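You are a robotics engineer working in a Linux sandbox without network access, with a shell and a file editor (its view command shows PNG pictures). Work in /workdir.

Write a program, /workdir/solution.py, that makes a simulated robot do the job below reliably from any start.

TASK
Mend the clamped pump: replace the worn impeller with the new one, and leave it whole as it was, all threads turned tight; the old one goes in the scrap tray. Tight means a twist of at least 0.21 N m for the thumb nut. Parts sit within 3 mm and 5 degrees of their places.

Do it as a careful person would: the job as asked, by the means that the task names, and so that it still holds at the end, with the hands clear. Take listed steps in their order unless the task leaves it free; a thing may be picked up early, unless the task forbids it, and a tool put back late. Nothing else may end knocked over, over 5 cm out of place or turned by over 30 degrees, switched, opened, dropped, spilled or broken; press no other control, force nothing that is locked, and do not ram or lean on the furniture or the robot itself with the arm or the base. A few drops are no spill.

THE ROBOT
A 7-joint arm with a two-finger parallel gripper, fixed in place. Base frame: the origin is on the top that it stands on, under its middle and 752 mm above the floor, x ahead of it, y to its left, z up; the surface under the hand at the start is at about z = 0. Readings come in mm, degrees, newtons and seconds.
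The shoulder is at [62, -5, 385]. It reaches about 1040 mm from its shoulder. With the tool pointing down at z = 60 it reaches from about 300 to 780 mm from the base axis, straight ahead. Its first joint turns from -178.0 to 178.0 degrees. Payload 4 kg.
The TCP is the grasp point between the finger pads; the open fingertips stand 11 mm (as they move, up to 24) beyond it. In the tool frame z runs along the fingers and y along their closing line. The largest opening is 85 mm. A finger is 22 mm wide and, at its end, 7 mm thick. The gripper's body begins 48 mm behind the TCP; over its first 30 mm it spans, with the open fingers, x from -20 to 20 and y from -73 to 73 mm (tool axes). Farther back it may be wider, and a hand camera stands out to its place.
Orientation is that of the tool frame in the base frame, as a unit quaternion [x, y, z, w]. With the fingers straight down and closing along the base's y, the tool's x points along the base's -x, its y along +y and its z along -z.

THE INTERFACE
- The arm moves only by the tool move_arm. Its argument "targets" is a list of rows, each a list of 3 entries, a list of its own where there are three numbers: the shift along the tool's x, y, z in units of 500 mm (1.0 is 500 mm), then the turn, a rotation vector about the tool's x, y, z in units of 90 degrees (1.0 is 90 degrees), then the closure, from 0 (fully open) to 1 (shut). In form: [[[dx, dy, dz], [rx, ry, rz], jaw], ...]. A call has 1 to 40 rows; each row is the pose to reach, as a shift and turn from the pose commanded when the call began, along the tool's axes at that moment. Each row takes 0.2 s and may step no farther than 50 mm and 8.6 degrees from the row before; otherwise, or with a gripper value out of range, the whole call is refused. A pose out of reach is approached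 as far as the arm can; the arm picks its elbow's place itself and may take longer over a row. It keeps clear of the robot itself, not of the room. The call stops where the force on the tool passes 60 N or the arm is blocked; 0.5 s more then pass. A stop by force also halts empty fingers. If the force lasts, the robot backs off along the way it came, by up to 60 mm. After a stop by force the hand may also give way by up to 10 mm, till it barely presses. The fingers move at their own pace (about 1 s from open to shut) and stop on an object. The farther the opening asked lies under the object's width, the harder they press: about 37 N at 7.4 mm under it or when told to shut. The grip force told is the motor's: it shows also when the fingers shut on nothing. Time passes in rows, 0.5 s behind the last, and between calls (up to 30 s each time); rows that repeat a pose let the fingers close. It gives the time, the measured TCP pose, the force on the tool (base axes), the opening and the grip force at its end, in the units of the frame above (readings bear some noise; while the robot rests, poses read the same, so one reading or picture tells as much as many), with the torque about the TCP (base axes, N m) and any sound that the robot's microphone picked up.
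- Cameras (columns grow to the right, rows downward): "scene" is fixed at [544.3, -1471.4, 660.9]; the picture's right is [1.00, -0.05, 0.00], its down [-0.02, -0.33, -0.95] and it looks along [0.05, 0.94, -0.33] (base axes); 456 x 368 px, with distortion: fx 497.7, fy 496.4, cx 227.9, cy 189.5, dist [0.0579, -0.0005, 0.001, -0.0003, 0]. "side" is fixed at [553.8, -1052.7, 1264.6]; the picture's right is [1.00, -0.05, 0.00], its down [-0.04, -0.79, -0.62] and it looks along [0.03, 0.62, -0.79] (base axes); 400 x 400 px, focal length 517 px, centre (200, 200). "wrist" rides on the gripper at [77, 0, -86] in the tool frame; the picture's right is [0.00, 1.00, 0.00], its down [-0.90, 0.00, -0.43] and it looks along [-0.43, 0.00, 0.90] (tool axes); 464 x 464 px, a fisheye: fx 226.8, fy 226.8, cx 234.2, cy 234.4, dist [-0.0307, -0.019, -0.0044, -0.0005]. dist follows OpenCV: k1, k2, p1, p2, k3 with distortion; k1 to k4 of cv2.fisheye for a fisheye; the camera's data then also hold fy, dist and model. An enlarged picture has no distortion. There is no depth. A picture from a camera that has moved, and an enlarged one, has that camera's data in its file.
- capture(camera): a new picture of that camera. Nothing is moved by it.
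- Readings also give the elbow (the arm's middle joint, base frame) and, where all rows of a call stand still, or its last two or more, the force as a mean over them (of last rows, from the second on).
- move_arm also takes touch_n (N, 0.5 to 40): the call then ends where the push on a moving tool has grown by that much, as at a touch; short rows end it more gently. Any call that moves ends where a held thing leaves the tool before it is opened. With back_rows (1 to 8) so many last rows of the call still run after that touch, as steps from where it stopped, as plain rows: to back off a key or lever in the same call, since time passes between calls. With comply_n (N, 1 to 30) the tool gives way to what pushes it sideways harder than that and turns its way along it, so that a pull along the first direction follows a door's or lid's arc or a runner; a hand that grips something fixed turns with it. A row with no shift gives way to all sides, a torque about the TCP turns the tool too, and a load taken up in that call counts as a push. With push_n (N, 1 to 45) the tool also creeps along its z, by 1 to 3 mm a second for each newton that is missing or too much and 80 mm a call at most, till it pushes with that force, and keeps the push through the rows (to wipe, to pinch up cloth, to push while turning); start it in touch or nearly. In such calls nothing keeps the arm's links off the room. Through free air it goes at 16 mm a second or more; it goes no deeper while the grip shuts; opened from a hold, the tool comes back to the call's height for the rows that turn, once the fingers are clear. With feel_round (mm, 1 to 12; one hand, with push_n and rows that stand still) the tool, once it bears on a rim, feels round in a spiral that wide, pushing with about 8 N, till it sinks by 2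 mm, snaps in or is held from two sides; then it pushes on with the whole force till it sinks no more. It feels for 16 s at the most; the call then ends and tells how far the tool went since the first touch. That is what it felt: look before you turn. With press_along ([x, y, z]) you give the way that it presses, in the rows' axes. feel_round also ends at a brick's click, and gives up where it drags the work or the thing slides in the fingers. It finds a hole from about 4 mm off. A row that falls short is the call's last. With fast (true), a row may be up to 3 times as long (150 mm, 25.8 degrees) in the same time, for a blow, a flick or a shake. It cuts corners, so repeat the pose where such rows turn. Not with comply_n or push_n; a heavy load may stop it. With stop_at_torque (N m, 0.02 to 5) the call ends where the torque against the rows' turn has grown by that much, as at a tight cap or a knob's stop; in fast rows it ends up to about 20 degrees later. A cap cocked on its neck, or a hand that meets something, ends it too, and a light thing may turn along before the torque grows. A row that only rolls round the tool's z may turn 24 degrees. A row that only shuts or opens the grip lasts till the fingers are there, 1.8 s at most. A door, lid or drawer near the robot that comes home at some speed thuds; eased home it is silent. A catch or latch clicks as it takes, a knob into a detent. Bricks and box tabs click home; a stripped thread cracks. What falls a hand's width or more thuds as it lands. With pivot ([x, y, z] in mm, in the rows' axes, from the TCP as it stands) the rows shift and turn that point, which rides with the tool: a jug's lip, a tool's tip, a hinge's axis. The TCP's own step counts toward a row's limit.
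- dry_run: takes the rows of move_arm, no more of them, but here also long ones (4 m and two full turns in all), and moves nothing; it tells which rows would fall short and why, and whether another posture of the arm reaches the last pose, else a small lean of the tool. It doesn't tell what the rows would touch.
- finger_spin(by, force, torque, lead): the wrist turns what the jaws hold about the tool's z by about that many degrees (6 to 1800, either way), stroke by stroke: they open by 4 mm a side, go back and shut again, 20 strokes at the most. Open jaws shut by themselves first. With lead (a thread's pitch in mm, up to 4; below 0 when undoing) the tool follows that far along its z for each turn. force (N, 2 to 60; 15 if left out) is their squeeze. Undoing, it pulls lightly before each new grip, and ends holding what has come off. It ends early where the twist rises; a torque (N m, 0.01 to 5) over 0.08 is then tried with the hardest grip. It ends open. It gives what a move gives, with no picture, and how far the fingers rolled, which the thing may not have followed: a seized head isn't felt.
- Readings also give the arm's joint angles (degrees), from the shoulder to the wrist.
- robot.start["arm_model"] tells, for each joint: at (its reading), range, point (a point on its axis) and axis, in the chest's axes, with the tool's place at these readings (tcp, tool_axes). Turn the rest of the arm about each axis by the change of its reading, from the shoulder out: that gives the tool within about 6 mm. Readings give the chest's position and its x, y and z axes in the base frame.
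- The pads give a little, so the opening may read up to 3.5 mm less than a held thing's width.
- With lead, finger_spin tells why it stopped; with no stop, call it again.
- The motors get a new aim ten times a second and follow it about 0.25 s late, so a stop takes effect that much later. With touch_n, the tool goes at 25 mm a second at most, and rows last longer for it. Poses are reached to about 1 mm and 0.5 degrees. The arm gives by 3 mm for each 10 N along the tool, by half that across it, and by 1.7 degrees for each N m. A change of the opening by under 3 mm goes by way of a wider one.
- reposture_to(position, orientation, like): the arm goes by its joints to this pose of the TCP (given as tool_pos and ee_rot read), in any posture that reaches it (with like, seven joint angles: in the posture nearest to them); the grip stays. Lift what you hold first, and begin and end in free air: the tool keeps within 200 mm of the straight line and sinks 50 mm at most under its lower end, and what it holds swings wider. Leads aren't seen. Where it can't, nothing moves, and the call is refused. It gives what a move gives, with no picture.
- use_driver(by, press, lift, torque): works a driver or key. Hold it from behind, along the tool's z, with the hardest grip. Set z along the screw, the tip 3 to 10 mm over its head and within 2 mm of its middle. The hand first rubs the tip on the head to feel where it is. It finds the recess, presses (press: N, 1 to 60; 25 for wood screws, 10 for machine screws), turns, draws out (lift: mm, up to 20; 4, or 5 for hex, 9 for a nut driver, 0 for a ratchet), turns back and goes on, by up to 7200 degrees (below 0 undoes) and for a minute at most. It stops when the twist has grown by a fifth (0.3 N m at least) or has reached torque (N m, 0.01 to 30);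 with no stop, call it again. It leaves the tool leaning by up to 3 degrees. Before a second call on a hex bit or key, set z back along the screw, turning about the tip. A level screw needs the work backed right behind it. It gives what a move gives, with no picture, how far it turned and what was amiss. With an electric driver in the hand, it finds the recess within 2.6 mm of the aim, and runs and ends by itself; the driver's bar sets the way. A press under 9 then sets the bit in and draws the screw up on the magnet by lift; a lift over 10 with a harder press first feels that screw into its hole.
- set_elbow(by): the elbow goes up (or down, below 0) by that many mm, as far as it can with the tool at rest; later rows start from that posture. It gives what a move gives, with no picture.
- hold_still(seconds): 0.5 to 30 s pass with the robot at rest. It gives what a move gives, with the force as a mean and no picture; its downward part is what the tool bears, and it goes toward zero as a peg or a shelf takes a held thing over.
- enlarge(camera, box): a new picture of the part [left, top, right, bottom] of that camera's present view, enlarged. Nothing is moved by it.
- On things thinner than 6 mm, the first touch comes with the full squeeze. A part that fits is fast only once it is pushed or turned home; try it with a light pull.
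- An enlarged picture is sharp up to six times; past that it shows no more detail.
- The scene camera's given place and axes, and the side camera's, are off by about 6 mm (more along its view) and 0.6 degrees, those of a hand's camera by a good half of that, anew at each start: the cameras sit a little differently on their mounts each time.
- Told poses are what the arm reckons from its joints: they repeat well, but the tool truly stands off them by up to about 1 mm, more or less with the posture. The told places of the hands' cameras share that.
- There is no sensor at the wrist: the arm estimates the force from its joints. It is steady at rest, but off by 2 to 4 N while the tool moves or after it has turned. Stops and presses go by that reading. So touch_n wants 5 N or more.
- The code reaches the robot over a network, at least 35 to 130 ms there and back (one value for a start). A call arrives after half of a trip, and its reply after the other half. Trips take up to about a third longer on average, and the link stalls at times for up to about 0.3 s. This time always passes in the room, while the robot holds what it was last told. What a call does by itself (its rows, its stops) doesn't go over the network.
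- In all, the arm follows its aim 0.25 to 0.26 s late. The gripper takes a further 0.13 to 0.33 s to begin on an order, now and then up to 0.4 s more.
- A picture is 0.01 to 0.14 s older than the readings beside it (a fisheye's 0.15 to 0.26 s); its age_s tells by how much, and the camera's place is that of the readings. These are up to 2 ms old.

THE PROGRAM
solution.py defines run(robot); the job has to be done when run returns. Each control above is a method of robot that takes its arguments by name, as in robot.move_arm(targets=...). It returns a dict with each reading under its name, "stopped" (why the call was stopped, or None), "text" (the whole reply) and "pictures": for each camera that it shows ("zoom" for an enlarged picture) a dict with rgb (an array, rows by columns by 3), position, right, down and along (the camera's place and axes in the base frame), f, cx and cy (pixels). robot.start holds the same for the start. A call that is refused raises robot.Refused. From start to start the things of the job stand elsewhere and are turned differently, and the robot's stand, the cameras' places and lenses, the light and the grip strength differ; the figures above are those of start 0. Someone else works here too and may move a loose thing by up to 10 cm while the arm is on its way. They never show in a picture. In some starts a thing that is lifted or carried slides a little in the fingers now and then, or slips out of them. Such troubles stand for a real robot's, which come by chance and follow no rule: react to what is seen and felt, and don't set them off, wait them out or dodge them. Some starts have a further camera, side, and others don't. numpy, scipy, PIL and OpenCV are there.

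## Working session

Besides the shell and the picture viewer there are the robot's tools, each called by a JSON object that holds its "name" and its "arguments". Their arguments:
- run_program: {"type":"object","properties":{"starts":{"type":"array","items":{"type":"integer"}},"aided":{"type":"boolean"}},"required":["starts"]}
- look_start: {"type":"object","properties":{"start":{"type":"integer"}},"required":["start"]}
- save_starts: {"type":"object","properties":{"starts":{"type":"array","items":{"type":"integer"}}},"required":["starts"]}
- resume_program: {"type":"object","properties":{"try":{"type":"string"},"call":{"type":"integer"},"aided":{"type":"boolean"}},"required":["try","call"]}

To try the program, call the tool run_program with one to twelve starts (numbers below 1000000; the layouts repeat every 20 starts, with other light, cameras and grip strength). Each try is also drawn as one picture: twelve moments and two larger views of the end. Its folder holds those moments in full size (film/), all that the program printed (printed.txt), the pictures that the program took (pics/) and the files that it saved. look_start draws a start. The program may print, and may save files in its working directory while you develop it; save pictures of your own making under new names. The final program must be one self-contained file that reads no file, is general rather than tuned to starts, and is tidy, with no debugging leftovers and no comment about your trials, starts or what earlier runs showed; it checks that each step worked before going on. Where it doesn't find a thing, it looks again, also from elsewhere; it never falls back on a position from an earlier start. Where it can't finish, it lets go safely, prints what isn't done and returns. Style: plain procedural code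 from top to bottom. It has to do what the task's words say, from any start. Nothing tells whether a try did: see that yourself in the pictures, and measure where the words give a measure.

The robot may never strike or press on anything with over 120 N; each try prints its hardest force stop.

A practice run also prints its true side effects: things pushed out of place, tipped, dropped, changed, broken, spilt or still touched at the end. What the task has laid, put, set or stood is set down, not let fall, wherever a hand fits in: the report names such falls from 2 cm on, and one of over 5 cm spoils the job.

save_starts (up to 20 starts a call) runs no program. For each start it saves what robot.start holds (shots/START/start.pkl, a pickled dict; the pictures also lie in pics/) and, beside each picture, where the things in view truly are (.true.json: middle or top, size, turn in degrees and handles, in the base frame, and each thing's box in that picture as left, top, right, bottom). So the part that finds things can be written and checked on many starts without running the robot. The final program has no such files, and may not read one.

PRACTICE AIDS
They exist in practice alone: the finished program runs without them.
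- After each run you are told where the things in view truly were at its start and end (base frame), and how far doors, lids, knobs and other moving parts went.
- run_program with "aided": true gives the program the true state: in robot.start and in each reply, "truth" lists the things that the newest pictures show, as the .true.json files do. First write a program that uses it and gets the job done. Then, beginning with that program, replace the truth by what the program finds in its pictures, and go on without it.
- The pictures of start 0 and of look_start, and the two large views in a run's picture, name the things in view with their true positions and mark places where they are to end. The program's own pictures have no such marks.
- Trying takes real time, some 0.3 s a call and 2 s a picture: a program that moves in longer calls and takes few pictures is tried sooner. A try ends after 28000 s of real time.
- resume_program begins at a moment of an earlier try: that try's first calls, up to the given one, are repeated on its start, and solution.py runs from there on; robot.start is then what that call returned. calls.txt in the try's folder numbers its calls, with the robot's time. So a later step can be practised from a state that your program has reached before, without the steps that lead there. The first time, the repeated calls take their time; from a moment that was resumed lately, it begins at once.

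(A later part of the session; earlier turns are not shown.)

```bash
cd /workdir; wc src/*; cat src/1_head.py src/2_vision.py
```

```text
  192   939  6675 src/1_head.py
  355  2128 16885 src/2_vision.py
  201  1310 10193 src/3_scene.py
  267  1327 11672 src/4_motion.py
  374  1960 16016 src/5_handle.py
  311  1493 12579 src/6_job.py
 1700  9157 74020 total
"""Replace the worn impeller of the clamped pump.

Lengths are in mm, angles in degrees. A pose is a pair (position, rotation) in the base frame.
A part's origin is the middle of its underside. The hand's heading is the direction of its
camera side, and its twist is that heading counted from the arm's own direction.
"""
import cv2
import numpy as np
from scipy import ndimage
from scipy.optimize import least_squares
from scipy.spatial import KDTree
from scipy.spatial.transform import Rotation

UP = np.array([0.0, 0.0, 1.0])
UNTURNED = Rotation.identity()

# The robot: lengths of its links, and how near to and far from the shoulder the wrist may be.
SHOULDER = np.array([60.0, 0.0, 385.0])
UPPER_ARM, FOREARM, HAND = 421.0, 314.0, 310.0
NEAREST, REACH = 250.0, 718.0
PAD, FINGERTIP = 16.0, 24.0
CAMERA_OUT = 77.0
MAX_TWIST, MAX_LEAN = 125.0, 81.0

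# Its stand: two corners, the top, and the azimuths between which the arm stays clear of the mast.
STAND_LOW, STAND_HIGH, STAND_TOP = np.array([-100.0, -165.0]), np.array([125.0, 215.0]), 105.0
RIGHTMOST, LEFTMOST = -150.0, 88.0

# The pump: heights over the bench, the distance of each stud from the shaft, and the studs' pitch.
DECK_Z, SHAFT_TOP_Z, COVER_TOP_Z, THREAD_Z, STUD_TOP_Z = 172.0, 192.0, 204.0, 210.0, 215.0
STUD_OUT = 54.0
PITCH = 1.0

# How far the hand turns a nut in one stroke, and the twist (N m) that a tight nut must withstand.
STROKE = 220.0
TIGHT_TORQUE = 0.3

# The things: outer radius, height, height of the waist, and the tilt from which they settle upright.
RADIUS = {"nut": 14.0, "impeller": 28.0, "cover": 64.0, "tray": 105.0, "pump": 97.0}
HEIGHT = {"nut": 16.0, "impeller": 24.0, "cover": 47.0}
WAIST = {"nut": 8.0, "impeller": 5.0, "cover": 16.0}
TIPPING = {"nut": 33.0, "impeller": 55.0, "cover": 64.0}
COLOUR = {"nut": "brass", "impeller": "brass", "cover": "grey", "pump": "grey", "tray": "red"}
KIND = {"first nut": "nut", "second nut": "nut", "worn impeller": "impeller", "new impeller": "impeller",
        "cover": "cover", "tray": "tray", "pump": "pump"}

# What a part may lie on beside the mat: two corners in that thing's axes, and the height.
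TRAY_FLOOR_Z = 4.0
PLATFORMS = {"tray": ([-74, -59], [74, 59], TRAY_FLOOR_Z), "pump": ([-70, -85], [70, 55], 8.0)}

# A thing's patch of colour seen from above: its height, its least half width, its least and most area.
PATCH = {"nut": (10, 3, 130, 1300), "impeller": (10, 4, 480, 4500), "cover": (25, 14, 2600, 13000),
         "tray": (28, 25, 15000, 32000)}

# Ways to grip each part, the one for fitting it first: the point between the pads, the width there,
# the hand's headings and its largest lean in the part's axes, and the height that the tips keep over.
ALL_ROUND = np.arange(0.0, 360.0, 15.0)
NUT_GRIP_Z, NUT_WIDTH = 11.0, 27.7
GRIPS = {
    "nut": [([0, 0, NUT_GRIP_Z], NUT_WIDTH, ALL_ROUND, 180, -np.inf)],
    "impeller": [([0, 0, 22.5], 19.6, ALL_ROUND, 50, 14), ([0, 0, 3], 55.5, ALL_ROUND, 180, -np.inf)],
    "cover": [([0, 0, 42], 10.0, (90, 270), 50, 34), ([57, 0, 16], 19.0, (0, 180), 180, -np.inf),
              ([-57, 0, 16], 19.0, (0, 180), 180, -np.inf)],
}

# The map of the bench: cell size, half width, and the height of the tallest things on it.
CELL, MAP_HALF, TALLEST = 10.0, 1100.0, 290.0

LIGHT, WARMTH = 0, 1

state = {}


class Slipped(Exception):
    """The held part has left the fingers or shifted too far in them."""


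class Stuck(Exception):
    """A step can't be done."""


# ---------------------------------------------------------------- geometry

def first(entry):
    return entry[0]


def wrap(angle, period=360.0):
    return (angle + period / 2) % period - period / 2


def direction(angle):
    a = np.radians(angle)
    return np.stack([np.cos(a), np.sin(a), 0 * a], -1)


def bearing(vector):
    return np.degrees(np.arctan2(vector[..., 1], vector[..., 0]))


def azimuth(point):
    return bearing(point - SHOULDER)


def level_distance(a, b):
    return np.linalg.norm((np.asarray(a) - b)[..., :2], axis=-1)


def at_height(point, z):
    return np.array([point[0], point[1], z], float)


def turn(vector):
    return Rotation.from_rotvec(np.asarray(vector, float), degrees=True)


def facing(heading, lean=0.0):
    """The hand pointing down; a positive lean swings the fingers toward the camera side."""
    return turn(heading * UP) * turn([180, 0, 0]) * turn([0, lean, 0])


def tilt_of(axis):
    """The rotation vector that takes the vertical to this axis."""
    cross = np.cross(UP, axis)
    size = np.linalg.norm(cross)
    return cross / max(size, 1e-9) * np.degrees(np.arctan2(size, axis[2]))


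def tilt_and_yaw(rotation, up=UP):
    tilt = tilt_of(rotation.apply(up))
    return tilt, bearing((turn(-tilt) * rotation).apply([1, 0, 0]))


def tilt_angle(rotation):
    return np.degrees(np.arccos(np.clip(rotation.apply(UP)[2], -1, 1)))


def compose(a, b):
    return a[0] + a[1].apply(b[0]), a[1] * b[1]


def invert(pose):
    return -pose[1].inv().apply(pose[0]), pose[1].inv()


def placed(points, pose):
    return pose[0] + np.asarray(points, float) @ pose[1].as_matrix().T


def raised(pose, by, up=UP):
    return pose[0] + by * up, pose[1]


def turned_about(pose, point, rotation):
    """The pose turned about one of its own points."""
    return placed(point, pose) - (rotation * pose[1]).apply(point), rotation * pose[1]


# ---------------------------------------------------------------- shapes, each a list of convex solids

def drum(radius, low, high, x=0.0):
    ring = radius * direction(ALL_ROUND) + [x, 0, 0]
    return np.vstack([ring + low * UP, ring + high * UP])


def block(low, high):
    x, y = [np.linspace(a, b, int((b - a) / 8) + 2) for a, b in zip(low[:2], high[:2])]
    return np.stack(np.meshgrid(x, y, [low[2], high[2]]), -1).reshape(-1, 3)


SOLIDS = {
    "nut": [drum(8, 0, 5), drum(13.8, 5, 15.5)],
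    "impeller": [drum(28, 0, 3), drum(24, 3, 12), drum(10, 12, 24)],
    "cover": [drum(43, 0, 32), drum(9.5, 0, 32, STUD_OUT), drum(9.5, 0, 32, -STUD_OUT),
              block([-5, -21, 32], [5, 21, 47])],
    "tray": [block([-80, -65, -4], [80, 65, 0]),
             block([-80, -65, 0], [80, -59, 31]), block([-80, 59, 0], [80, 65, 31]),
             block([-80, -65, 0], [-74, 65, 31]), block([74, -65, 0], [80, 65, 31])],
    "pump": [drum(45, -10, 0), drum(5, 0, 20), drum(3, 0, 43, STUD_OUT), drum(3, 0, 43, -STUD_OUT),
             block([-64, -10, -10], [64, 10, 0]), block([-13, -75, -164], [13, -48, -22]),
             block([-70, -85, -172], [70, 55, -164])],
}


def surface(kind, pose):
    return placed(np.vstack(SOLIDS[kind]), pose)


def lowest(kind, pose):
    return surface(kind, pose)[:, 2].min()


# ---------------------------------------------------------------- cameras

def project(picture, points):
    """Pixel indices of points; those that the camera can't see land far outside."""
    offset = np.asarray(points, float) - picture["position"]
    x, y, z = offset @ picture["right"], offset @ picture["down"], offset @ picture["along"]
    across = np.hypot(x, y) + 1e-9
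    angle = np.arctan2(across, z)
    k = picture.get("dist")
    if picture.get("model") == "fisheye":
        a2 = np.minimum(angle, 1.2) ** 2
        radius = angle * (1 + a2 * (k[0] + a2 * (k[1] + a2 * (k[2] + a2 * k[3]))))
    else:
        radius = np.tan(np.minimum(angle, 1.2))
        if k is not None:
            r2 = np.minimum(radius, 1.0) ** 2
            radius = radius * (1 + r2 * (k[0] + r2 * k[1]))
    radius = np.where(angle < 1.2, radius, 50.0)
    u = picture["cx"] + picture["f"] * radius * x / across
    v = picture["cy"] + picture.get("fy", picture["f"]) * radius * y / across
    return np.stack([u, v], -1) - 0.5


def remounted(picture, error):
    """The picture with its camera shifted and turned by a mounting error in its own axes."""
    axes = np.stack([picture["right"], picture["down"], picture["along"]], 1)
    right, down, along = (axes @ turn(error[3:6]).as_matrix()).T
    return dict(picture, position=picture["position"] + axes @ error[:3],
                right=right, down=down, along=along)


def sample(picture, image, points):
    """The values of an image of this camera at a two-dimensional array of points."""
    pixels = project(picture, points).astype(np.float32)
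    return cv2.remap(image.astype(np.float32), pixels[..., 0], pixels[..., 1], cv2.INTER_LINEAR)


def level_grid(centre, half, step):
    ticks = np.arange(-half, half + step / 2, step)
    x, y = np.meshgrid(ticks, ticks, indexing="ij")
    return np.stack([x, y, 0 * x], -1) + centre


def disc(radius):
    size = 2 * int(round(radius)) + 1
    return cv2.getStructuringElement(cv2.MORPH_ELLIPSE, (size, size))


def colours(picture):
    """Masks of anything green, the well lit mat, brass, the red tray, all the rest, and white paper."""
    hsv = cv2.cvtColor(cv2.GaussianBlur(picture["rgb"], (0, 0), 0.7), cv2.COLOR_RGB2HSV)
    hue, saturation, value = hsv[..., 0] * 2.0, hsv[..., 1] / 255.0, hsv[..., 2] / 1.0
    green = (hue > 105) & (hue < 180) & (saturation > 0.15) & (value > 30)
    usual = np.median(value[green]) if green.any() else 110.0
    dullest = np.clip(state.get("worn_saturation", 1.0) - 0.15, 0.15, 0.3)
    brass = (hue > 18) & (hue < 80) & (saturation > dullest) & (value > 0.2 * usual)
    red = ((hue < 14) | (hue > 335)) & (saturation > 0.35) & (value > 0.25 * usual)
    return {"green": green, "mat": green & (value > 0.45 * usual), "brass": brass, "red": red,
            "grey": ~(green | brass | red), "paper": (saturation < 0.25) & (value > 1.15 * usual) & ~green}


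def channels(picture):
    """The picture's light and its warmth, which is red less blue."""
    rgb = picture["rgb"].astype(np.float32) + 15.0
    return [rgb.mean(2), rgb[..., 0] - rgb[..., 2]]


# ---------------------------------------------------------------- outlines of the parts
# An outline has one row for each edge point: its place (3), its outward normal (3), its channel,
# its sign (1: falls outward, -1: rises, 0: either), and how far the edge lies below the point
# where the wall under it faces the camera.

def edge_rows(points, normals, channel, sign, wall=0.0):
    return np.column_stack([points, normals, np.tile([channel, sign, wall], (len(points), 1))])


def circle_edge(radius, z, count, channel, sign, wall=0.0, x=0.0):
    normals = direction(np.arange(count) * 360.0 / count)
    return edge_rows(normals * radius + [x, 0, z], normals, channel, sign, wall)


def straight_edge(normal_angle, distance, spots, z, channel, sign):
    normal, along = direction(normal_angle), direction(normal_angle + 90.0)
    points = [normal * distance + along * spot + z * UP for spot in spots]
    return edge_rows(points, [normal] * len(spots), channel, sign)


def cover_outline():
    rows = [circle_edge(3.35, 32, 24, LIGHT, -1, x=x) for x in (-STUD_OUT, STUD_OUT)]
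    spots = np.array([26.0, 29.0, 32.0, 35.0])
    for angle in np.arange(15.0, 360.0, 30.0):
        rows += [straight_edge(angle - 90, 1.45, spots, 32.2, LIGHT, 1),
                 straight_edge(angle + 90, 1.45, -spots, 32.2, LIGHT, 1),
                 straight_edge(angle, 37.1, [-0.4, 0.4], 32.2, LIGHT, 1),
                 straight_edge(angle, 23.9, [-0.4, 0.4], 32.2, LIGHT, -1)]
    return np.vstack(rows)


def bore_edges(z):
    return [straight_edge(angle, 5.15, np.linspace(-2.2, 2.2, 9), z, LIGHT, -1) for angle in range(30, 360, 60)]


OUTLINE = {
    "cover": cover_outline(),
    "impeller": np.vstack([circle_edge(27.85, 3, 60, WARMTH, 0, wall=3), circle_edge(9, 24, 24, LIGHT, 0),
                           *bore_edges(24)]),
    "nut": np.vstack([circle_edge(3.3, 16, 36, LIGHT, -1), circle_edge(12.5, 16, 48, LIGHT, 0),
                      circle_edge(13.7, 14.8, 47, WARMTH, 1, wall=9)]),
}

# What shows of a part that has been turned over about its waist.
UNDERSIDE = {
    "impeller": np.vstack([circle_edge(27.7, 10, 60, WARMTH, 0, wall=3), circle_edge(7.2, 10, 36, LIGHT, 0),
                           *bore_edges(8.5)]),
    "nut": np.vstack([circle_edge(3.3, 15, 24, LIGHT, 0), circle_edge(4.4, 16, 30, LIGHT, 0),
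                      circle_edge(8.1, 16, 36, LIGHT, 0), circle_edge(13.4, 11, 47, WARMTH, 1)]),
}


# ---------------------------------------------------------------- fitting outlines to pictures

def behind_fingers(picture, points):
    position, rotation = picture["tool"]
    rays = points + np.linspace(0, 0.7, 36)[:, None, None] * (picture["position"] - points)
    x, y, z = np.moveaxis((rays - position) @ rotation.as_matrix(), -1, 0)
    beside = abs(y) - picture["gap"] / 2
    pads = (abs(x) < 12.5) & (beside > -1.2) & (beside < 16) & (z < FINGERTIP + 1)
    links = (abs(x) < 20) & (beside > 0) & (beside < 14 - z) & (z < -10)
    return (pads | links | ((abs(x) < 38) & (abs(y) < 75) & (z < -48))).any(0)


def visible_edges(picture, outline, pose):
    """The rows of the outline that this camera sees when the part is at the pose."""
    rows = outline.copy()
    eye = pose[1].inv().apply(picture["position"] - pose[0])
    rows[:, 2] -= rows[:, 8] * (((eye - rows[:, :3]) * rows[:, 3:6]).sum(1) > 0)
    points = placed(rows[:, :3], pose)
    pixels = project(picture, points)
    inside = ((pixels > 4) & (pixels < np.array(picture["rgb"].shape[1::-1]) - 5)).all(1)
    return rows[inside & ~behind_fingers(picture, points)]


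def edge_pixels(picture, rows, pose):
    """Where the edge points fall in the picture, and their outward normals there."""
    points = placed(rows[:, :3], pose)
    pixels = project(picture, points)
    along = project(picture, points + 0.1 * pose[1].apply(np.cross(UP, rows[:, 3:6]))) - pixels
    along /= np.linalg.norm(along, axis=1)[:, None] + 1e-12
    return pixels, np.column_stack([-along[:, 1], along[:, 0]])


def pixels_per_mm(picture, point):
    return picture["f"] / np.linalg.norm(point - picture["position"])


def search(picture, outline, pose, reach, rotations):
    """Slide the outline level by up to reach, in each rotation, to where edges agree with it best."""
    top = outline[:, 2].max() * UP
    middle = placed(top, pose)
    shrink = min(1.0, 2.2 / pixels_per_mm(picture, middle))
    span = int(reach * pixels_per_mm(picture, middle) * shrink) + 1
    images = [cv2.resize(image, None, fx=shrink, fy=shrink, interpolation=cv2.INTER_AREA)
              for image in channels(picture)]
    fields = []
    for image in images:
        slope = np.stack(np.gradient(cv2.GaussianBlur(image, (0, 0), 0.9))[::-1], -1)
        slope /= (np.linalg.norm(slope, axis=2) + 0.03 * images[LIGHT])[..., None]
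        fields.append(np.pad(slope, ((span, span + 1), (span, span + 1), (0, 0))))
    best = (-1.0, np.zeros(2), pose[1])
    for rotation in rotations:
        trial = middle - rotation.apply(top), rotation
        rows = visible_edges(picture, outline, trial)
        if len(rows) < 20:
            continue
        pixels, normals = edge_pixels(picture, rows, trial)
        corners = np.rint((pixels + 0.5) * shrink - 0.5).astype(int)
        score = np.zeros((2 * span + 1, 2 * span + 1), np.float32)
        for (u, v), normal, row in zip(corners, normals.astype(np.float32), rows):
            window = fields[int(row[6])][v:v + 2 * span + 1, u:u + 2 * span + 1]
            agreement = window[..., 0] * normal[0] + window[..., 1] * normal[1]
            score += -float(row[7]) * agreement if row[7] else abs(agreement)
        _, peak, _, spot = cv2.minMaxLoc(score / len(rows))
        if peak > best[0]:
            best = (peak, (np.array(spot) - span) / shrink, rotation)
    goal, moved = project(picture, middle) + best[1], middle.copy()
    for _ in range(3):
        here = project(picture, moved)
        slopes = (project(picture, moved + np.eye(3)[:2]) - here).T
        moved[:2] += np.linalg.lstsq(slopes, goal - here, rcond=None)[0]
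    return moved - best[2].apply(top), best[2]


def find_edges(picture, outline, pose, width):
    """Edges within width of the outline: their rows, pixels, normals, and the share found."""
    rows = visible_edges(picture, outline, pose)
    if len(rows) < 20:
        return rows[:0], np.zeros((0, 2)), np.zeros((0, 2)), 0.0
    pixels, normals = edge_pixels(picture, rows, pose)
    span = max(2.0, width * pixels_per_mm(picture, pose[0]))
    steps = np.arange(-np.ceil(span) - 3, np.ceil(span) + 3.1, 0.25)
    lines = (pixels[:, None] + steps[:, None] * normals[:, None]).astype(np.float32)
    light, warmth = [cv2.remap(cv2.GaussianBlur(image, (0, 0), 0.8), lines[..., 0], lines[..., 1],
                               cv2.INTER_CUBIC, borderMode=cv2.BORDER_REPLICATE)
                     for image in channels(picture)]
    profiles = np.where(rows[:, 6:7] == LIGHT, light, warmth) / light.mean(1, keepdims=True)
    fall = -4 * ndimage.gaussian_filter1d(profiles, 3, axis=1, order=1, mode="nearest")
    fall = np.where(rows[:, 7:8] == 0, abs(fall), fall * rows[:, 7:8])
    peaks = (fall == ndimage.maximum_filter1d(fall, 3, axis=1)) & (abs(steps) <= span)
    merit = peaks * (fall > 0.012) * np.sqrt(abs(fall)) * np.exp(-(steps / span) ** 2)
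    found = merit.max(1) > 0
    hits = lines[np.arange(len(rows)), merit.argmax(1)]
    return rows[found], hits[found], normals[found], found.mean()


def edge_errors(picture, edges, pose):
    rows, hits, normals, _ = edges
    pixels = project(picture, placed(rows[:, :3], pose))
    return ((pixels - hits) * normals).sum(1) / pixels_per_mm(picture, pose[0])


def softened(errors, scale):
    """Residuals whose squares grow only slowly for stray edges."""
    return np.sign(errors) * np.sqrt(np.log1p((errors / scale) ** 2))


def refine(picture, outline, pose, doubt, widths=(1.5, 0.8, 0.5)):
    """Fit a pose to the picture; doubt tells how far its x, y, z and turns about them may be off.

    Returns the pose and the share of the outline that lies on edges.
    """
    top = outline[:, 2].max() * UP
    scale = max(0.15, 0.4 / pixels_per_mm(picture, pose[0]))

    def changed(change):
        return turned_about((pose[0] + change[:3] * doubt[:3], pose[1]), top, turn(change[3:] * doubt[3:]))

    def residuals(change, edges, width):
        errors = edge_errors(picture, edges, changed(change))
        return np.append(softened(errors, max(scale, width / 3)), change)

    change = np.zeros(6)
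    for width in widths:
        edges = find_edges(picture, outline, changed(change), width)
        if len(edges[0]) < 15:
            return pose, 0.0
        change = least_squares(residuals, change, args=(edges, width), max_nfev=15).x
    errors = edge_errors(picture, edges, changed(change))
    return changed(change), edges[3] * np.mean(abs(errors) < 1.7 * scale)


def yawed(rotation, kind, span=90):
    """The rotation turned about its own axis through the yaws in which the part looks different."""
    yaws = {"nut": [0], "impeller": range(-30, 30, 6), "cover": range(-span, span + 1, 3)}[kind]
    return [rotation * turn(yaw * UP) for yaw in yaws]


def turned_over(kind, pose):
    return turned_about(pose, WAIST[kind] * UP, turn(pose[1].apply([180, 0, 0])))


def fit_underside(picture, kind, guess):
    """The pose and the quality of the fit, if the part near the guess is in truth turned over."""
    if kind not in UNDERSIDE:
        return guess, 0.0
    pose = search(picture, UNDERSIDE[kind], guess, 6, yawed(guess[1], kind))
    pose, quality = refine(picture, UNDERSIDE[kind], pose, np.array([3, 3, 3, 4, 4, 4]))
    return turned_over(kind, pose), quality


def fit_upright(picture, kind, place, reach):
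    """The pose of a part that stands upright near the place and at its height, or None."""
    pose = search(picture, OUTLINE[kind], (place, UNTURNED), reach, yawed(UNTURNED, kind))
    pose, quality = refine(picture, OUTLINE[kind], pose, np.array([3, 3, 0.5, 0.2, 0.2, 5]))
    if (quality < 0.55 or abs(pose[0][2] - place[2]) > 5 or tilt_angle(pose[1]) > 4
            or fit_underside(picture, kind, pose)[1] > quality):
        return None
    eye, top = picture["position"], OUTLINE[kind][:, 2].max() * UP
    ray = placed(top, pose) - eye
    return eye + ray * (place[2] + top[2] - eye[2]) / ray[2] - top, turn(tilt_and_yaw(pose[1])[1] * UP)


def fit_freely(picture, kind, guesses, reach):
    """The pose of a part that shows one of its faces and lies near one of the guesses, or None."""
    best = None, 0.5
    for guess in guesses:
        pose = search(picture, OUTLINE[kind], guess, reach, yawed(guess[1], kind, 12))
        top = refine(picture, OUTLINE[kind], pose, np.array([3, 3, 3, 4, 4, 4]))
        best = max(best, top, fit_underside(picture, kind, guess), key=lambda fit: fit[1])
        if best[1] > 0.7:
            break
    return best[0]


# ---------------------------------------------------------------- fitting silhouettes to pictures

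def silhouette(picture, kind, pose):
    mask = np.zeros(picture["rgb"].shape[:2], np.uint8)
    for solid in SOLIDS[kind]:
        pixels = np.rint(project(picture, placed(solid, pose))).astype(np.int32)
        if abs(pixels).max() < 4 * len(mask):
            cv2.fillConvexPoly(mask, cv2.convexHull(pixels), 1)
    return mask


def saturation_of(picture, kind, pose):
    inside = silhouette(picture, kind, pose) > 0
    return np.median(cv2.cvtColor(picture["rgb"], cv2.COLOR_RGB2HSV)[inside, 1]) / 255.0 if inside.any() else 0.0


def evidence(picture, kind, neighbours):
    """How much each pixel's colour speaks for (up to 1) or against (down to -1) a part of this kind."""
    masks = colours(picture)
    ground, grey = masks["green"] | masks["red"], masks["grey"]
    if kind == "cover":
        image = np.where(grey, 1.0, -1.0)
    else:
        image = 1.0 * masks["brass"] - ground + max(-0.5, 0.6 - 3 * grey.mean()) * grey
    for other, pose in neighbours:
        image[(silhouette(picture, other, pose) > 0) & (image > 0)] = 0
    return image.astype(np.float32)


def fit_silhouettes(pictures, kind, place, neighbours):
    """The pose of a part that lies in any way near the place, from views from several sides, or None."""
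    views = [(picture, evidence(picture, kind, neighbours)) for picture in pictures]
    middle = HEIGHT[kind] / 2 * UP

    def scored(pose):
        pose, total = raised(pose, max(0.0, -lowest(kind, pose))), 0.0
        for picture, image in views:
            mask = silhouette(picture, kind, pose)
            total += cv2.mean(image, mask)[0] * cv2.countNonZero(mask) / pixels_per_mm(picture, pose[0]) ** 2
        return total, pose

    def climb(best, step):
        for _ in range(8):
            before = best[0]
            for axis in np.vstack([np.eye(3), -np.eye(3)]):
                tipped = turned_about(best[1], middle, turn(np.degrees(step / RADIUS[kind]) * axis))
                best = max(best, scored(tipped), scored(raised(best[1], step, axis)), key=first)
            if best[0] == before:
                break
        return best

    beam = [scored(turned_about((place, UNTURNED), middle, way)) for way in Rotation.create_group("I")]
    for share, keep in ((0.3, 24), (0.15, 10), (0.07, 4), (0.03, 2), (0.015, 1)):
        beam = sorted((climb(entry, share * RADIUS[kind]) for entry in beam), key=first)[-keep:]
    pose, contrasts = beam[0][1], []
    for picture, image in views:
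        mask = silhouette(picture, kind, pose)
        around = cv2.dilate(mask, disc(4 * pixels_per_mm(picture, pose[0]))) - mask
        contrasts.append(cv2.mean(image, mask)[0] - cv2.mean(np.maximum(image, 0), around)[0])
    return pose if np.median(contrasts) > 0.5 else None
```

```bash
cd /workdir; cat src/3_scene.py src/4_motion.py
```

```text
# ---------------------------------------------------------------- finding things in wide views

def disc_mean(image, radius):
    kernel = disc(radius).astype(np.float32)
    return cv2.filter2D(image, -1, kernel / kernel.sum())


def pump_candidates(picture):
    """Poses of the cover, best first: two brass nuts a stud spacing apart with a dark lid between."""
    masks = colours(picture)
    grid = level_grid(at_height(picture["position"], COVER_TOP_Z + 13), 520, 2.0)
    brass = sample(picture, masks["brass"], grid)
    likeness = disc_mean(brass, 6) - 0.6 * disc_mean(brass, 14)
    likeness = cv2.GaussianBlur(likeness, (0, 0), 1.5)
    peaks = (likeness == ndimage.maximum_filter(likeness, 11)) & (likeness > 0.3)
    nuts, merits = grid[peaks], likeness[peaks]
    found = []
    for i, j in zip(*np.triu_indices(len(nuts), 1)):
        misfit = abs(level_distance(nuts[i], nuts[j]) - 2 * STUD_OUT)
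        if misfit < 16:
            middle = at_height((nuts[i] + nuts[j]) / 2, COVER_TOP_Z)
            other = masks["mat"] | masks["paper"] | masks["brass"]
            lid = 1 - sample(picture, other, level_grid(middle, 26, 2.0)).mean()
            pose = at_height(middle, DECK_Z), turn(bearing(nuts[i] - nuts[j]) * UP)
            if lid > 0.4:
                found.append((merits[i] + merits[j] + 2 * lid - misfit / 20, pose))
    return [pose for _, pose in sorted(found, key=lambda item: -item[0])[:3]]


def behind_pump(picture, points):
    eye = picture["position"]
    hidden = np.zeros(points.shape[:-1], bool)
    for z in np.arange(30.0, min(225.0, eye[2]), 10.0):
        passing = points + (eye - points) * ((z - points[..., 2:]) / (eye[2] - points[..., 2:]))
        x, y, _ = np.moveaxis(placed(passing, invert(state["places"]["pump"])), -1, 0)
        hidden |= (np.hypot(x, y) < 47) | ((abs(x) < 68) & (abs(y) < 15) & (z > DECK_Z - 15))
    return hidden


def look_alikes(name):
    """The kinds and poses of the other known things that have this thing's colour."""
    return [(KIND[other], pose) for other, pose in state["places"].items()
            if other != name and COLOUR[KIND[other]] == COLOUR[KIND[name]]]


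def patches(picture, name, level=0.0):
    """Patches with the colour and about the size of this thing, on the bench or at a level on the pump."""
    z, core, least, most = PATCH[KIND[name]]
    masks, colour, pump = colours(picture), COLOUR[KIND[name]], state["places"]["pump"]
    if level:
        grid = level_grid(at_height(pump[0], level + z), 80, 2.0)
        mask = sample(picture, masks[colour], grid) > 0.5
    else:
        grid = level_grid(at_height(picture["position"], z), min(1.6 * picture["position"][2], 700), 2.0)
        mask = (sample(picture, masks[colour], grid) > 0.5) & ~behind_pump(picture, grid)
    if name == "tray":
        mask = ndimage.binary_fill_holes(mask)
    for kind, pose in look_alikes(name):
        mask &= sample(picture, cv2.dilate(silhouette(picture, kind, pose), disc(2)), grid) < 0.5
    mask = cv2.morphologyEx(mask.astype(np.uint8), cv2.MORPH_CLOSE, disc(2))
    labels, count = ndimage.label(cv2.morphologyEx(mask, cv2.MORPH_OPEN, disc(core / 2)))
    ground = (sample(picture, masks["mat"] | masks["red"], grid) > 0.5) | (level_distance(grid, pump[0]) < 100)
    found = []
    for label in range(1, count + 1):
        patch = labels == label
        if least < 4 * patch.sum() < most:
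            around = cv2.dilate(patch.astype(np.uint8), disc(8)).astype(bool) & ~patch
            place = at_height(grid[patch].mean(0), level)
            if ground[around].mean() > 0.25 and level_distance(place, SHOULDER) < 985:
                found.append((place, grid[patch][:, :2]))
    return found


def ground_shares(picture, points):
    """How much of these points shows the mat, and how much the tray."""
    masks = colours(picture)
    return [sample(picture, masks[colour], points).mean() for colour in ("mat", "red")]


# ---------------------------------------------------------------- the map of free space
# Obstacles are columns (x, y, top); the hand and the forearm are balls (x, y, z, radius).

def carve(picture):
    """Mark as empty all space through which this camera sees the mat."""
    mat = colours(picture)["mat"].astype(np.uint8)
    mat = cv2.morphologyEx(mat, cv2.MORPH_OPEN, disc(4))
    if picture.get("model") != "fisheye":
        mat = cv2.erode(mat, disc(5))
    for layer, z in zip(state["filled"], state["layers"]):
        layer &= sample(picture, mat, state["cells"] + z * UP) < 0.9


def note_place(name, pose):
    """Remember where a known thing is, and take it out of the map of the unknown ones."""
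    state["places"][name] = pose
    state["filled"][:, level_distance(state["cells"], pose[0]) < RADIUS[KIND[name]] + 15] = False


def obstacles(ignore=None, spread=0.0):
    """All that may stand on the bench but one known thing; the unknown things are widened by spread."""
    filled, cells = state["filled"], state["cells"]
    tops = filled[0] * (filled * (state["layers"][:, None, None] + 10)).max(0)
    tops[((cells[..., :2] > STAND_LOW) & (cells[..., :2] < STAND_HIGH)).all(-1)] = STAND_TOP
    tops = cv2.dilate(tops.astype(np.float32), disc(spread / CELL))
    known = [surface(KIND[name], pose) for name, pose in state["places"].items() if name != ignore]
    return np.vstack([cells[tops > 0] + tops[tops > 0, None] * UP, *known, *state["felt"]])


def wrist_and_elbow(pose):
    """Where these joints are when the hand is at the pose and the elbow on top."""
    wrist = pose[0] - HAND * pose[1].apply(UP)
    span = np.linalg.norm(wrist - SHOULDER)
    along = (wrist - SHOULDER) / span
    over = (UP - along[2] * along) / np.linalg.norm(UP - along[2] * along)
    out = min((span ** 2 + UPPER_ARM ** 2 - FOREARM ** 2) / (2 * span), UPPER_ARM)
    return wrist, SHOULDER + out * along + np.sqrt(UPPER_ARM ** 2 - out ** 2) * over


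def overreach(pose):
    """1 if the wrist would be too far from the shoulder or bent too much, -1 if too near, else 0."""
    wrist, elbow = wrist_and_elbow(pose)
    if np.linalg.norm(wrist - SHOULDER) > REACH or (wrist - elbow) @ pose[1].apply(UP) < -0.33 * FOREARM:
        return 1
    return -1 if level_distance(wrist, SHOULDER) < NEAREST else 0


def within_reach(pose):
    """The pose, leaning outward or inward as much as the arm needs to get there."""
    for _ in range(60):
        if not overreach(pose):
            break
        pose = pose[0], turn(overreach(pose) * direction(azimuth(pose[0]) - 90.0)) * pose[1]
    return pose


def arm_balls(pose, opening):
    side = opening / 2
    paired = np.array([[7, side + 4, 19, 5], [-7, side + 4, 19, 5], [0, side + 5, 5, 12],
                       [0, side + 12, -14, 16], [0, side + 22, -45, 24], [50, 28, -145, 24]])
    balls = np.vstack([paired, paired * [1, -1, 1, 1], [75, 0, -90, 22], [-38, 0, -88, 22], [0, 0, -85, 42],
                       [0, 0, -130, 42], [0, 0, -180, 42], [0, 0, -240, 48], [0, 0, -HAND, 65]])
    wrist, elbow = wrist_and_elbow(pose)
    forearm = [[*(wrist + share * (elbow - wrist)), 65] for share in (0.25, 0.5)]
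    return np.vstack([np.column_stack([placed(balls[:, :3], pose), balls[:, 3]]), forearm])


def lift_needed(pose, columns):
    """How far the pose must rise, or may sink, for the arm and its load to pass well over the columns."""
    balls = arm_balls(pose, max(state["reading"]["finger_gap"], 85 * (1 - state["jaw"])))
    if state["held"]:
        balls = np.vstack([balls, np.insert(surface(KIND[state["held"]], compose(pose, state["grip"]))[::3], 3, 0, 1)])
    columns = columns[level_distance(columns, pose[0]) < level_distance(balls[:, :3], pose[0]).max() + 95]
    spans = (balls[:, 3:] + 28) ** 2 - level_distance(balls[:, None, :3], columns) ** 2
    lifts = columns[:, 2] + np.sqrt(abs(spans)) - balls[:, 2:3]
    return lifts[spans > 0].max(initial=55 - (balls[:, 2] - balls[:, 3]).min())


def best_hand(options, floor, ignore=None):
    """Of options (cost, hand pose, width between the pads), the one with most room for least cost."""
    columns = obstacles(ignore)
    columns = columns[(columns[:, 2] > floor + 10) & (level_distance(columns, options[0][1][0]) < 450)]
    best, best_cost = None, 600.0
    for cost, pose, width in sorted(options, key=first):
        if cost >= best_cost:
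            break
        lean = 180 - tilt_angle(pose[1])
        if lean > MAX_LEAN or overreach(pose) or overreach(raised(pose, -40, pose[1].apply(UP))):
            continue
        twist = abs(wrap(tilt_and_yaw(pose[1], -UP)[1] - azimuth(pose[0])))
        balls = arm_balls(pose, width + 16)
        body = balls[:, 3] > 20
        if twist > MAX_TWIST or (balls[body, 2] - 1.4 * balls[body, 3]).min() < floor:
            continue
        offsets = balls[:, None, :3] - columns
        offsets[..., 2] = np.maximum(offsets[..., 2], 0)
        room = np.linalg.norm(offsets, axis=2).min(1, initial=200.0) - balls[:, 3]
        wanted = np.minimum(balls[:, 3] + 3, 30)
        cost += 0.08 * twist + lean ** 2 / 90 + (4 * np.maximum(0, wanted - room) ** 2 / wanted).sum()
        if cost < best_cost and room[body].min() > 0:
            best, best_cost = (pose, width), cost
    if best is None:
        raise Stuck("the hand has no room or reach there")
    return best


def free_spot(name, wanted):
    """Bare mat near the hand and well within reach, if possible as far from tall things as wanted."""
    columns, out = obstacles(name), level_distance(state["cells"], SHOULDER)
    cells = state["cells"][(out > 320) & (out < 690)]
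    cells = cells[(azimuth(cells) > RIGHTMOST) & (azimuth(cells) < LEFTMOST)]
    room = KDTree(columns[:, :2]).query(cells[:, :2])[0] - RADIUS[KIND[name]]
    hand_room = KDTree(columns[columns[:, 2] > 70, :2]).query(cells[:, :2])[0]
    cost = (2 * level_distance(cells, tool()[0]) + 4 * np.maximum(0, 70 - room)
            + 4 * np.maximum(0, wanted - hand_room)
            + 3 * np.maximum(0, abs(level_distance(cells, SHOULDER) - 530) - 70))
    cost[(room < 30) | (hand_room < 110)] = np.inf
    if not np.isfinite(cost.min()):
        raise Stuck(f"there is no free place for the {name}")
    return cells[cost.argmin()]


# ---------------------------------------------------------------- moving the arm

def tool():
    reading = state["reading"]
    return np.array(reading["tool_pos"], float), Rotation.from_quat(reading["ee_rot"])


def present_twist():
    position, rotation = state["aim"]
    last_joint = state["reading"]["joint angles"][6]
    return last_joint + wrap(tilt_and_yaw(rotation, -UP)[1] - azimuth(position) - last_joint)


def jaw_for(opening):
    return float(np.clip(1 - opening / 85.0, 0, 1))


def use(control, **arguments):
    """Run one of the robot's own motions and take the aim from where it ends."""
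    state["reading"] = getattr(state["robot"], control)(**arguments)
    state["aim"] = tool()
    return state["reading"]


def has_width(width):
    return abs(state["reading"]["finger_gap"] - width) < 3.5


def send(path, jaws, loaded, options):
    """One move_arm call. Rows count from the commanded pose, so that is tracked as the aim."""
    back = invert(state["aim"])
    steps = [compose(back, pose) for pose in path]
    rows = [[(shift / 500).tolist(), (rotation.as_rotvec(degrees=True) / 90).tolist(), jaw]
            for (shift, rotation), jaw in zip(steps, jaws)]
    for before, row in zip(rows, rows[1:]):
        vector = np.array(row[1])
        if np.linalg.norm(vector - before[1]) > 2:
            row[1] = (vector * (1 - 4 / np.linalg.norm(vector))).tolist()
    reply = use("move_arm", targets=rows, **options)
    state["jaw"] = jaws[-1]
    if reply["stopped"] or "out of reach" in reply["text"]:
        return False
    shift, rotation = compose(invert(path[-1]), tool())
    trust = 0.0 if loaded else 0.35 if np.linalg.norm(shift) < 2.0 else 0.9
    state["aim"] = compose(path[-1], (trust * shift, turn(trust * rotation.as_rotvec(degrees=True))))
    return True


def follow(path, jaws=None, loaded=False, **options):
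    """Go through the poses; tell whether the last was reached. Loaded: the hand bears on something."""
    jaws = jaws or [state["jaw"]] * len(path)
    for done in range(0, len(path), 40):
        arrived = send(path[done:done + 40], jaws[done:done + 40], loaded, options)
        if state["held"] and not arrived and "force" not in (state["reading"]["stopped"] or ""):
            send([state["aim"]] * 3, [1.0] * 3, True, {})
        if state["held"] and state["reading"]["finger_gap"] < 4.0:
            name, state["held"] = state["held"], None
            state["places"][name] = at_height(tool()[0], 0), UNTURNED
            raise Slipped(f"the {name} slipped out of the fingers")
        if not arrived:
            return False
    return True


def line(start, end, step):
    vector = (end[1] * start[1].inv()).as_rotvec(degrees=True)
    count = int(max(np.linalg.norm(end[0] - start[0]) / step, np.linalg.norm(vector) / 7.5)) + 1
    return [(start[0] + share * (end[0] - start[0]), turn(share * vector) * start[1])
            for share in np.arange(1, count + 1) / count]


def rolling(angle, step):
    """Poses that roll the hand about its own axis, beginning with the present one."""
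    position, rotation = state["aim"]
    return [(position, rotation * turn(-done * UP)) for done in np.linspace(0, angle, int(abs(angle) / step) + 2)]


def move(pose, step=20.0):
    if not follow(line(state["aim"], pose, step)):
        raise Stuck("the arm was stopped on its way")


def rest(loaded=False):
    follow([state["aim"]], loaded=loaded)


def set_jaw(jaw):
    follow([state["aim"]], [jaw], loaded=True)


def settle(pose):
    """Ease the hand to a pose nearby and nudge it to stand there closely; False if it meets something."""
    if not any(follow(line(state["aim"], pose, 5.0), touch_n=12) for _ in range(2)):
        return False
    for _ in range(5):
        if level_distance(tool()[0], pose[0]) < 0.4 or np.linalg.norm(state["reading"]["ft_force"]) > 12:
            break
        move(pose)
    return True


def lower(pose, force, past=3.0, near=1.0, up=UP):
    """Go down to a little past the pose, unless something bears first; the height left over it."""
    for _ in range(4):
        before = (tool()[0] - pose[0]) @ up
        start = raised(pose, (state["aim"][0] - pose[0]) @ up, up)
        through = follow(line(start, raised(pose, -past, up), 3.0), loaded=True, touch_n=force)
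        left = (tool()[0] - pose[0]) @ up
        if through or left < near or before - left < 0.7:
            break
    return left


def rise(by, step=10.0):
    move(within_reach(raised(state["aim"], by)), step)


def lift_elbow():
    """Bring the elbow back over the arm if it has wandered to one side."""
    elbow = np.array(state["reading"]["elbow"]) - SHOULDER
    sideways = elbow @ direction(azimuth(tool()[0]) + 90.0)
    if abs(sideways) > 120 + 1.2 * abs(present_twist()):
        use("set_elbow", by=300)


def swing_to(goal):
    """Go to a pose in an arc about the robot, just high enough over what stands on the way."""
    start = state["aim"]
    shares = np.linspace(0, 1, 41)
    sweep = azimuth(goal[0]) - azimuth(start[0])
    radii = np.interp(shares, [0, 1], level_distance([start[0], goal[0]], SHOULDER))
    points = at_height(SHOULDER, 0) + radii[:, None] * direction(azimuth(start[0]) + shares * sweep)
    (tilt_from, heading), (tilt_to, goal_heading) = [tilt_and_yaw(pose[1], -UP) for pose in (start, goal)]
    swing = wrap(goal_heading - azimuth(goal[0])) - present_twist() + sweep

    def rotation_at(share):
        return turn(tilt_from + share * (tilt_to - tilt_from)) * facing(heading + share * swing)

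    columns = obstacles(spread=30.0)
    z = ndimage.maximum_filter1d([lift_needed((point, rotation_at(share)), columns)
                                  for point, share in zip(points, shares)], 3)
    z[0], z[-1] = max(z[0], start[0][2]), max(z[-1], goal[0][2])
    z = np.minimum(np.maximum.accumulate(z), np.maximum.accumulate(z[::-1])[::-1])

    corners = np.vstack([start[0], points + z[:, None] * UP, goal[0]])
    progress = np.concatenate([[0], shares, [1]])
    effort = np.maximum(np.linalg.norm(np.diff(corners, axis=0), axis=1) / (25 if state["held"] else 35),
                        np.diff(progress) * (abs(swing) + np.linalg.norm(tilt_to - tilt_from)) / 7.0)
    effort = np.concatenate([[0], np.cumsum(effort + 1e-6)])
    path = [start]
    for done in np.linspace(0, effort[-1], int(effort[-1]) + 2)[1:]:
        position = np.array([np.interp(done, effort, column) for column in corners.T])
        path += line(path[-1], within_reach((position, rotation_at(np.interp(done, effort, progress)))), 45.0)
    if not follow(path[1:]):
        raise Stuck("the arm was stopped on its way")


def take_posture():
    """High over the bench, take the plain posture: elbow on top, hand down, camera on the far side."""
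    angle, out, z = np.clip(azimuth(tool()[0]), RIGHTMOST, LEFTMOST - 10), 440.0, 430.0
    position = at_height(SHOULDER, z) + out * direction(angle)
    if tool()[0][2] < z - 50:
        last_joint = state["reading"]["joint angles"][6]
        unwound = facing(angle + present_twist() - last_joint)
        follow(rolling(-last_joint / 6, 8.0))
        swing_to((position, unwound))
    up = z + HAND - SHOULDER[2]
    span = np.hypot(out, up)
    elbow = np.degrees(np.arccos((span ** 2 - UPPER_ARM ** 2 - FOREARM ** 2) / (2 * UPPER_ARM * FOREARM)))
    shoulder = np.degrees(np.arctan2(out, up) - np.arcsin(FOREARM * np.sin(np.radians(elbow)) / span))
    try:
        use("reposture_to", position=position.tolist(), orientation=facing(angle).as_quat().tolist(),
            like=[float(joint) for joint in (angle, shoulder, 0, elbow, 0, 180 - shoulder - elbow, 0)])
    except state["robot"].Refused:
        swing_to((position, facing(angle)))
        use("set_elbow", by=300)


def travel(goal):
    """Go to a pose, by way of the plain posture if the wrist has turned over or is near its end."""
    forearm_roll, bend, hand_roll = state["reading"]["joint angles"][4:]
    if abs(forearm_roll) > 100 or bend < -65 or abs(hand_roll) > 165:
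        take_posture()
    swing_to(goal)


# ---------------------------------------------------------------- looking with the hand camera

def labelled(picture):
    return dict(picture, tool=tool(), gap=state["reading"]["finger_gap"])


def wide_view():
    picture = labelled(state["robot"].capture(camera="wrist")["pictures"]["wrist"])
    picture = remounted(picture, state["mount_error"])
    carve(picture)
    return picture


def raw_close_up(kind, pose, margin):
    """An enlarged picture, with the camera's data as told, of where a part of this kind would be."""
    camera = state["camera"]
    moved = compose(tool(), invert(camera["tool"]))
    camera = dict(camera, position=placed(camera["position"], moved),
                  **{axis: moved[1].apply(camera[axis]) for axis in ("right", "down", "along")})
    camera = remounted(camera, state["mount_error"])
    pixels = project(camera, placed(OUTLINE[kind][:, :3], pose))
    size = min(camera["rgb"].shape[:2])
    half = np.ptp(pixels, axis=0).max() / 2 + margin * pixels_per_mm(camera, pose[0])
    half = np.clip(half, size / 12, size / 4)
    middle = np.clip((pixels.min(0) + pixels.max(0)) / 2, half, size - half)
    box = [int(value) for value in (*(middle - half), *(middle + half))]
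    return labelled(state["robot"].enlarge(camera="wrist", box=box)["pictures"]["zoom"])


def close_up(kind, pose, margin=8.0):
    return remounted(raw_close_up(kind, pose, margin), state["mount_error"])


def viewpoint(place, z, twist=0.0, back=CAMERA_OUT):
    """A hand pose at this height, back from the place by as much as the camera stands out unless told."""
    heading = azimuth(place) + twist
    position = at_height(place, z) - back * direction(heading)
    farthest = np.sqrt(REACH ** 2 - (z + HAND - SHOULDER[2]) ** 2) - 15
    out = np.clip(level_distance(position, SHOULDER), 310, farthest)
    angle = np.clip(azimuth(position), RIGHTMOST, LEFTMOST + 10)
    return at_height(SHOULDER, z) + out * direction(angle), facing(heading)


def go_and_look(view):
    """Come to rest at a viewpoint, or as far over it as the things below ask for."""
    travel(raised(view, max(0.0, lift_needed(view, obstacles(spread=10.0)))))
    rest()


def calibrate(pictures, pose):
    """Fit the camera's mounting error to views of the cover from several sides; the cover's pose, or None."""
    doubt = np.concatenate([[3, 3, 4, 0.4, 0.4, 0.4], [20, 20, 5],
                            np.tile([0.2, 0.2, 0.2, 0.05, 0.05, 0.05], len(pictures))])

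    def unpacked(change):
        change = change * doubt
        views = [remounted(picture, change[:6] + own)
                 for picture, own in zip(pictures, change[9:].reshape(-1, 6))]
        return views, (pose[0] + [change[6], change[7], 0], turn(change[8] * UP) * pose[1])

    def residuals(change):
        views, cover = unpacked(change)
        errors = [softened(edge_errors(view, found, cover), scale) for view, found in zip(views, edges)]
        return np.concatenate([np.concatenate(errors) * scale / 0.25, change])

    edges = []
    for picture in pictures:
        seen = search(picture, OUTLINE["cover"], pose, 20, yawed(pose[1], "cover", 6))
        seen, quality = refine(picture, OUTLINE["cover"], seen, np.array([4, 4, 4, 1, 1, 3]))
        if quality < 0.5:
            return None
        edges.append(find_edges(picture, OUTLINE["cover"], seen, 0.5))
    change = np.zeros(len(doubt))
    for scale in (10.0, 0.25):
        change = least_squares(residuals, change, max_nfev=12).x
    if abs(change[9:]).max() > 8:
        return None
    state["mount_error"] = (change * doubt)[:6]
    return unpacked(change)[1]
```

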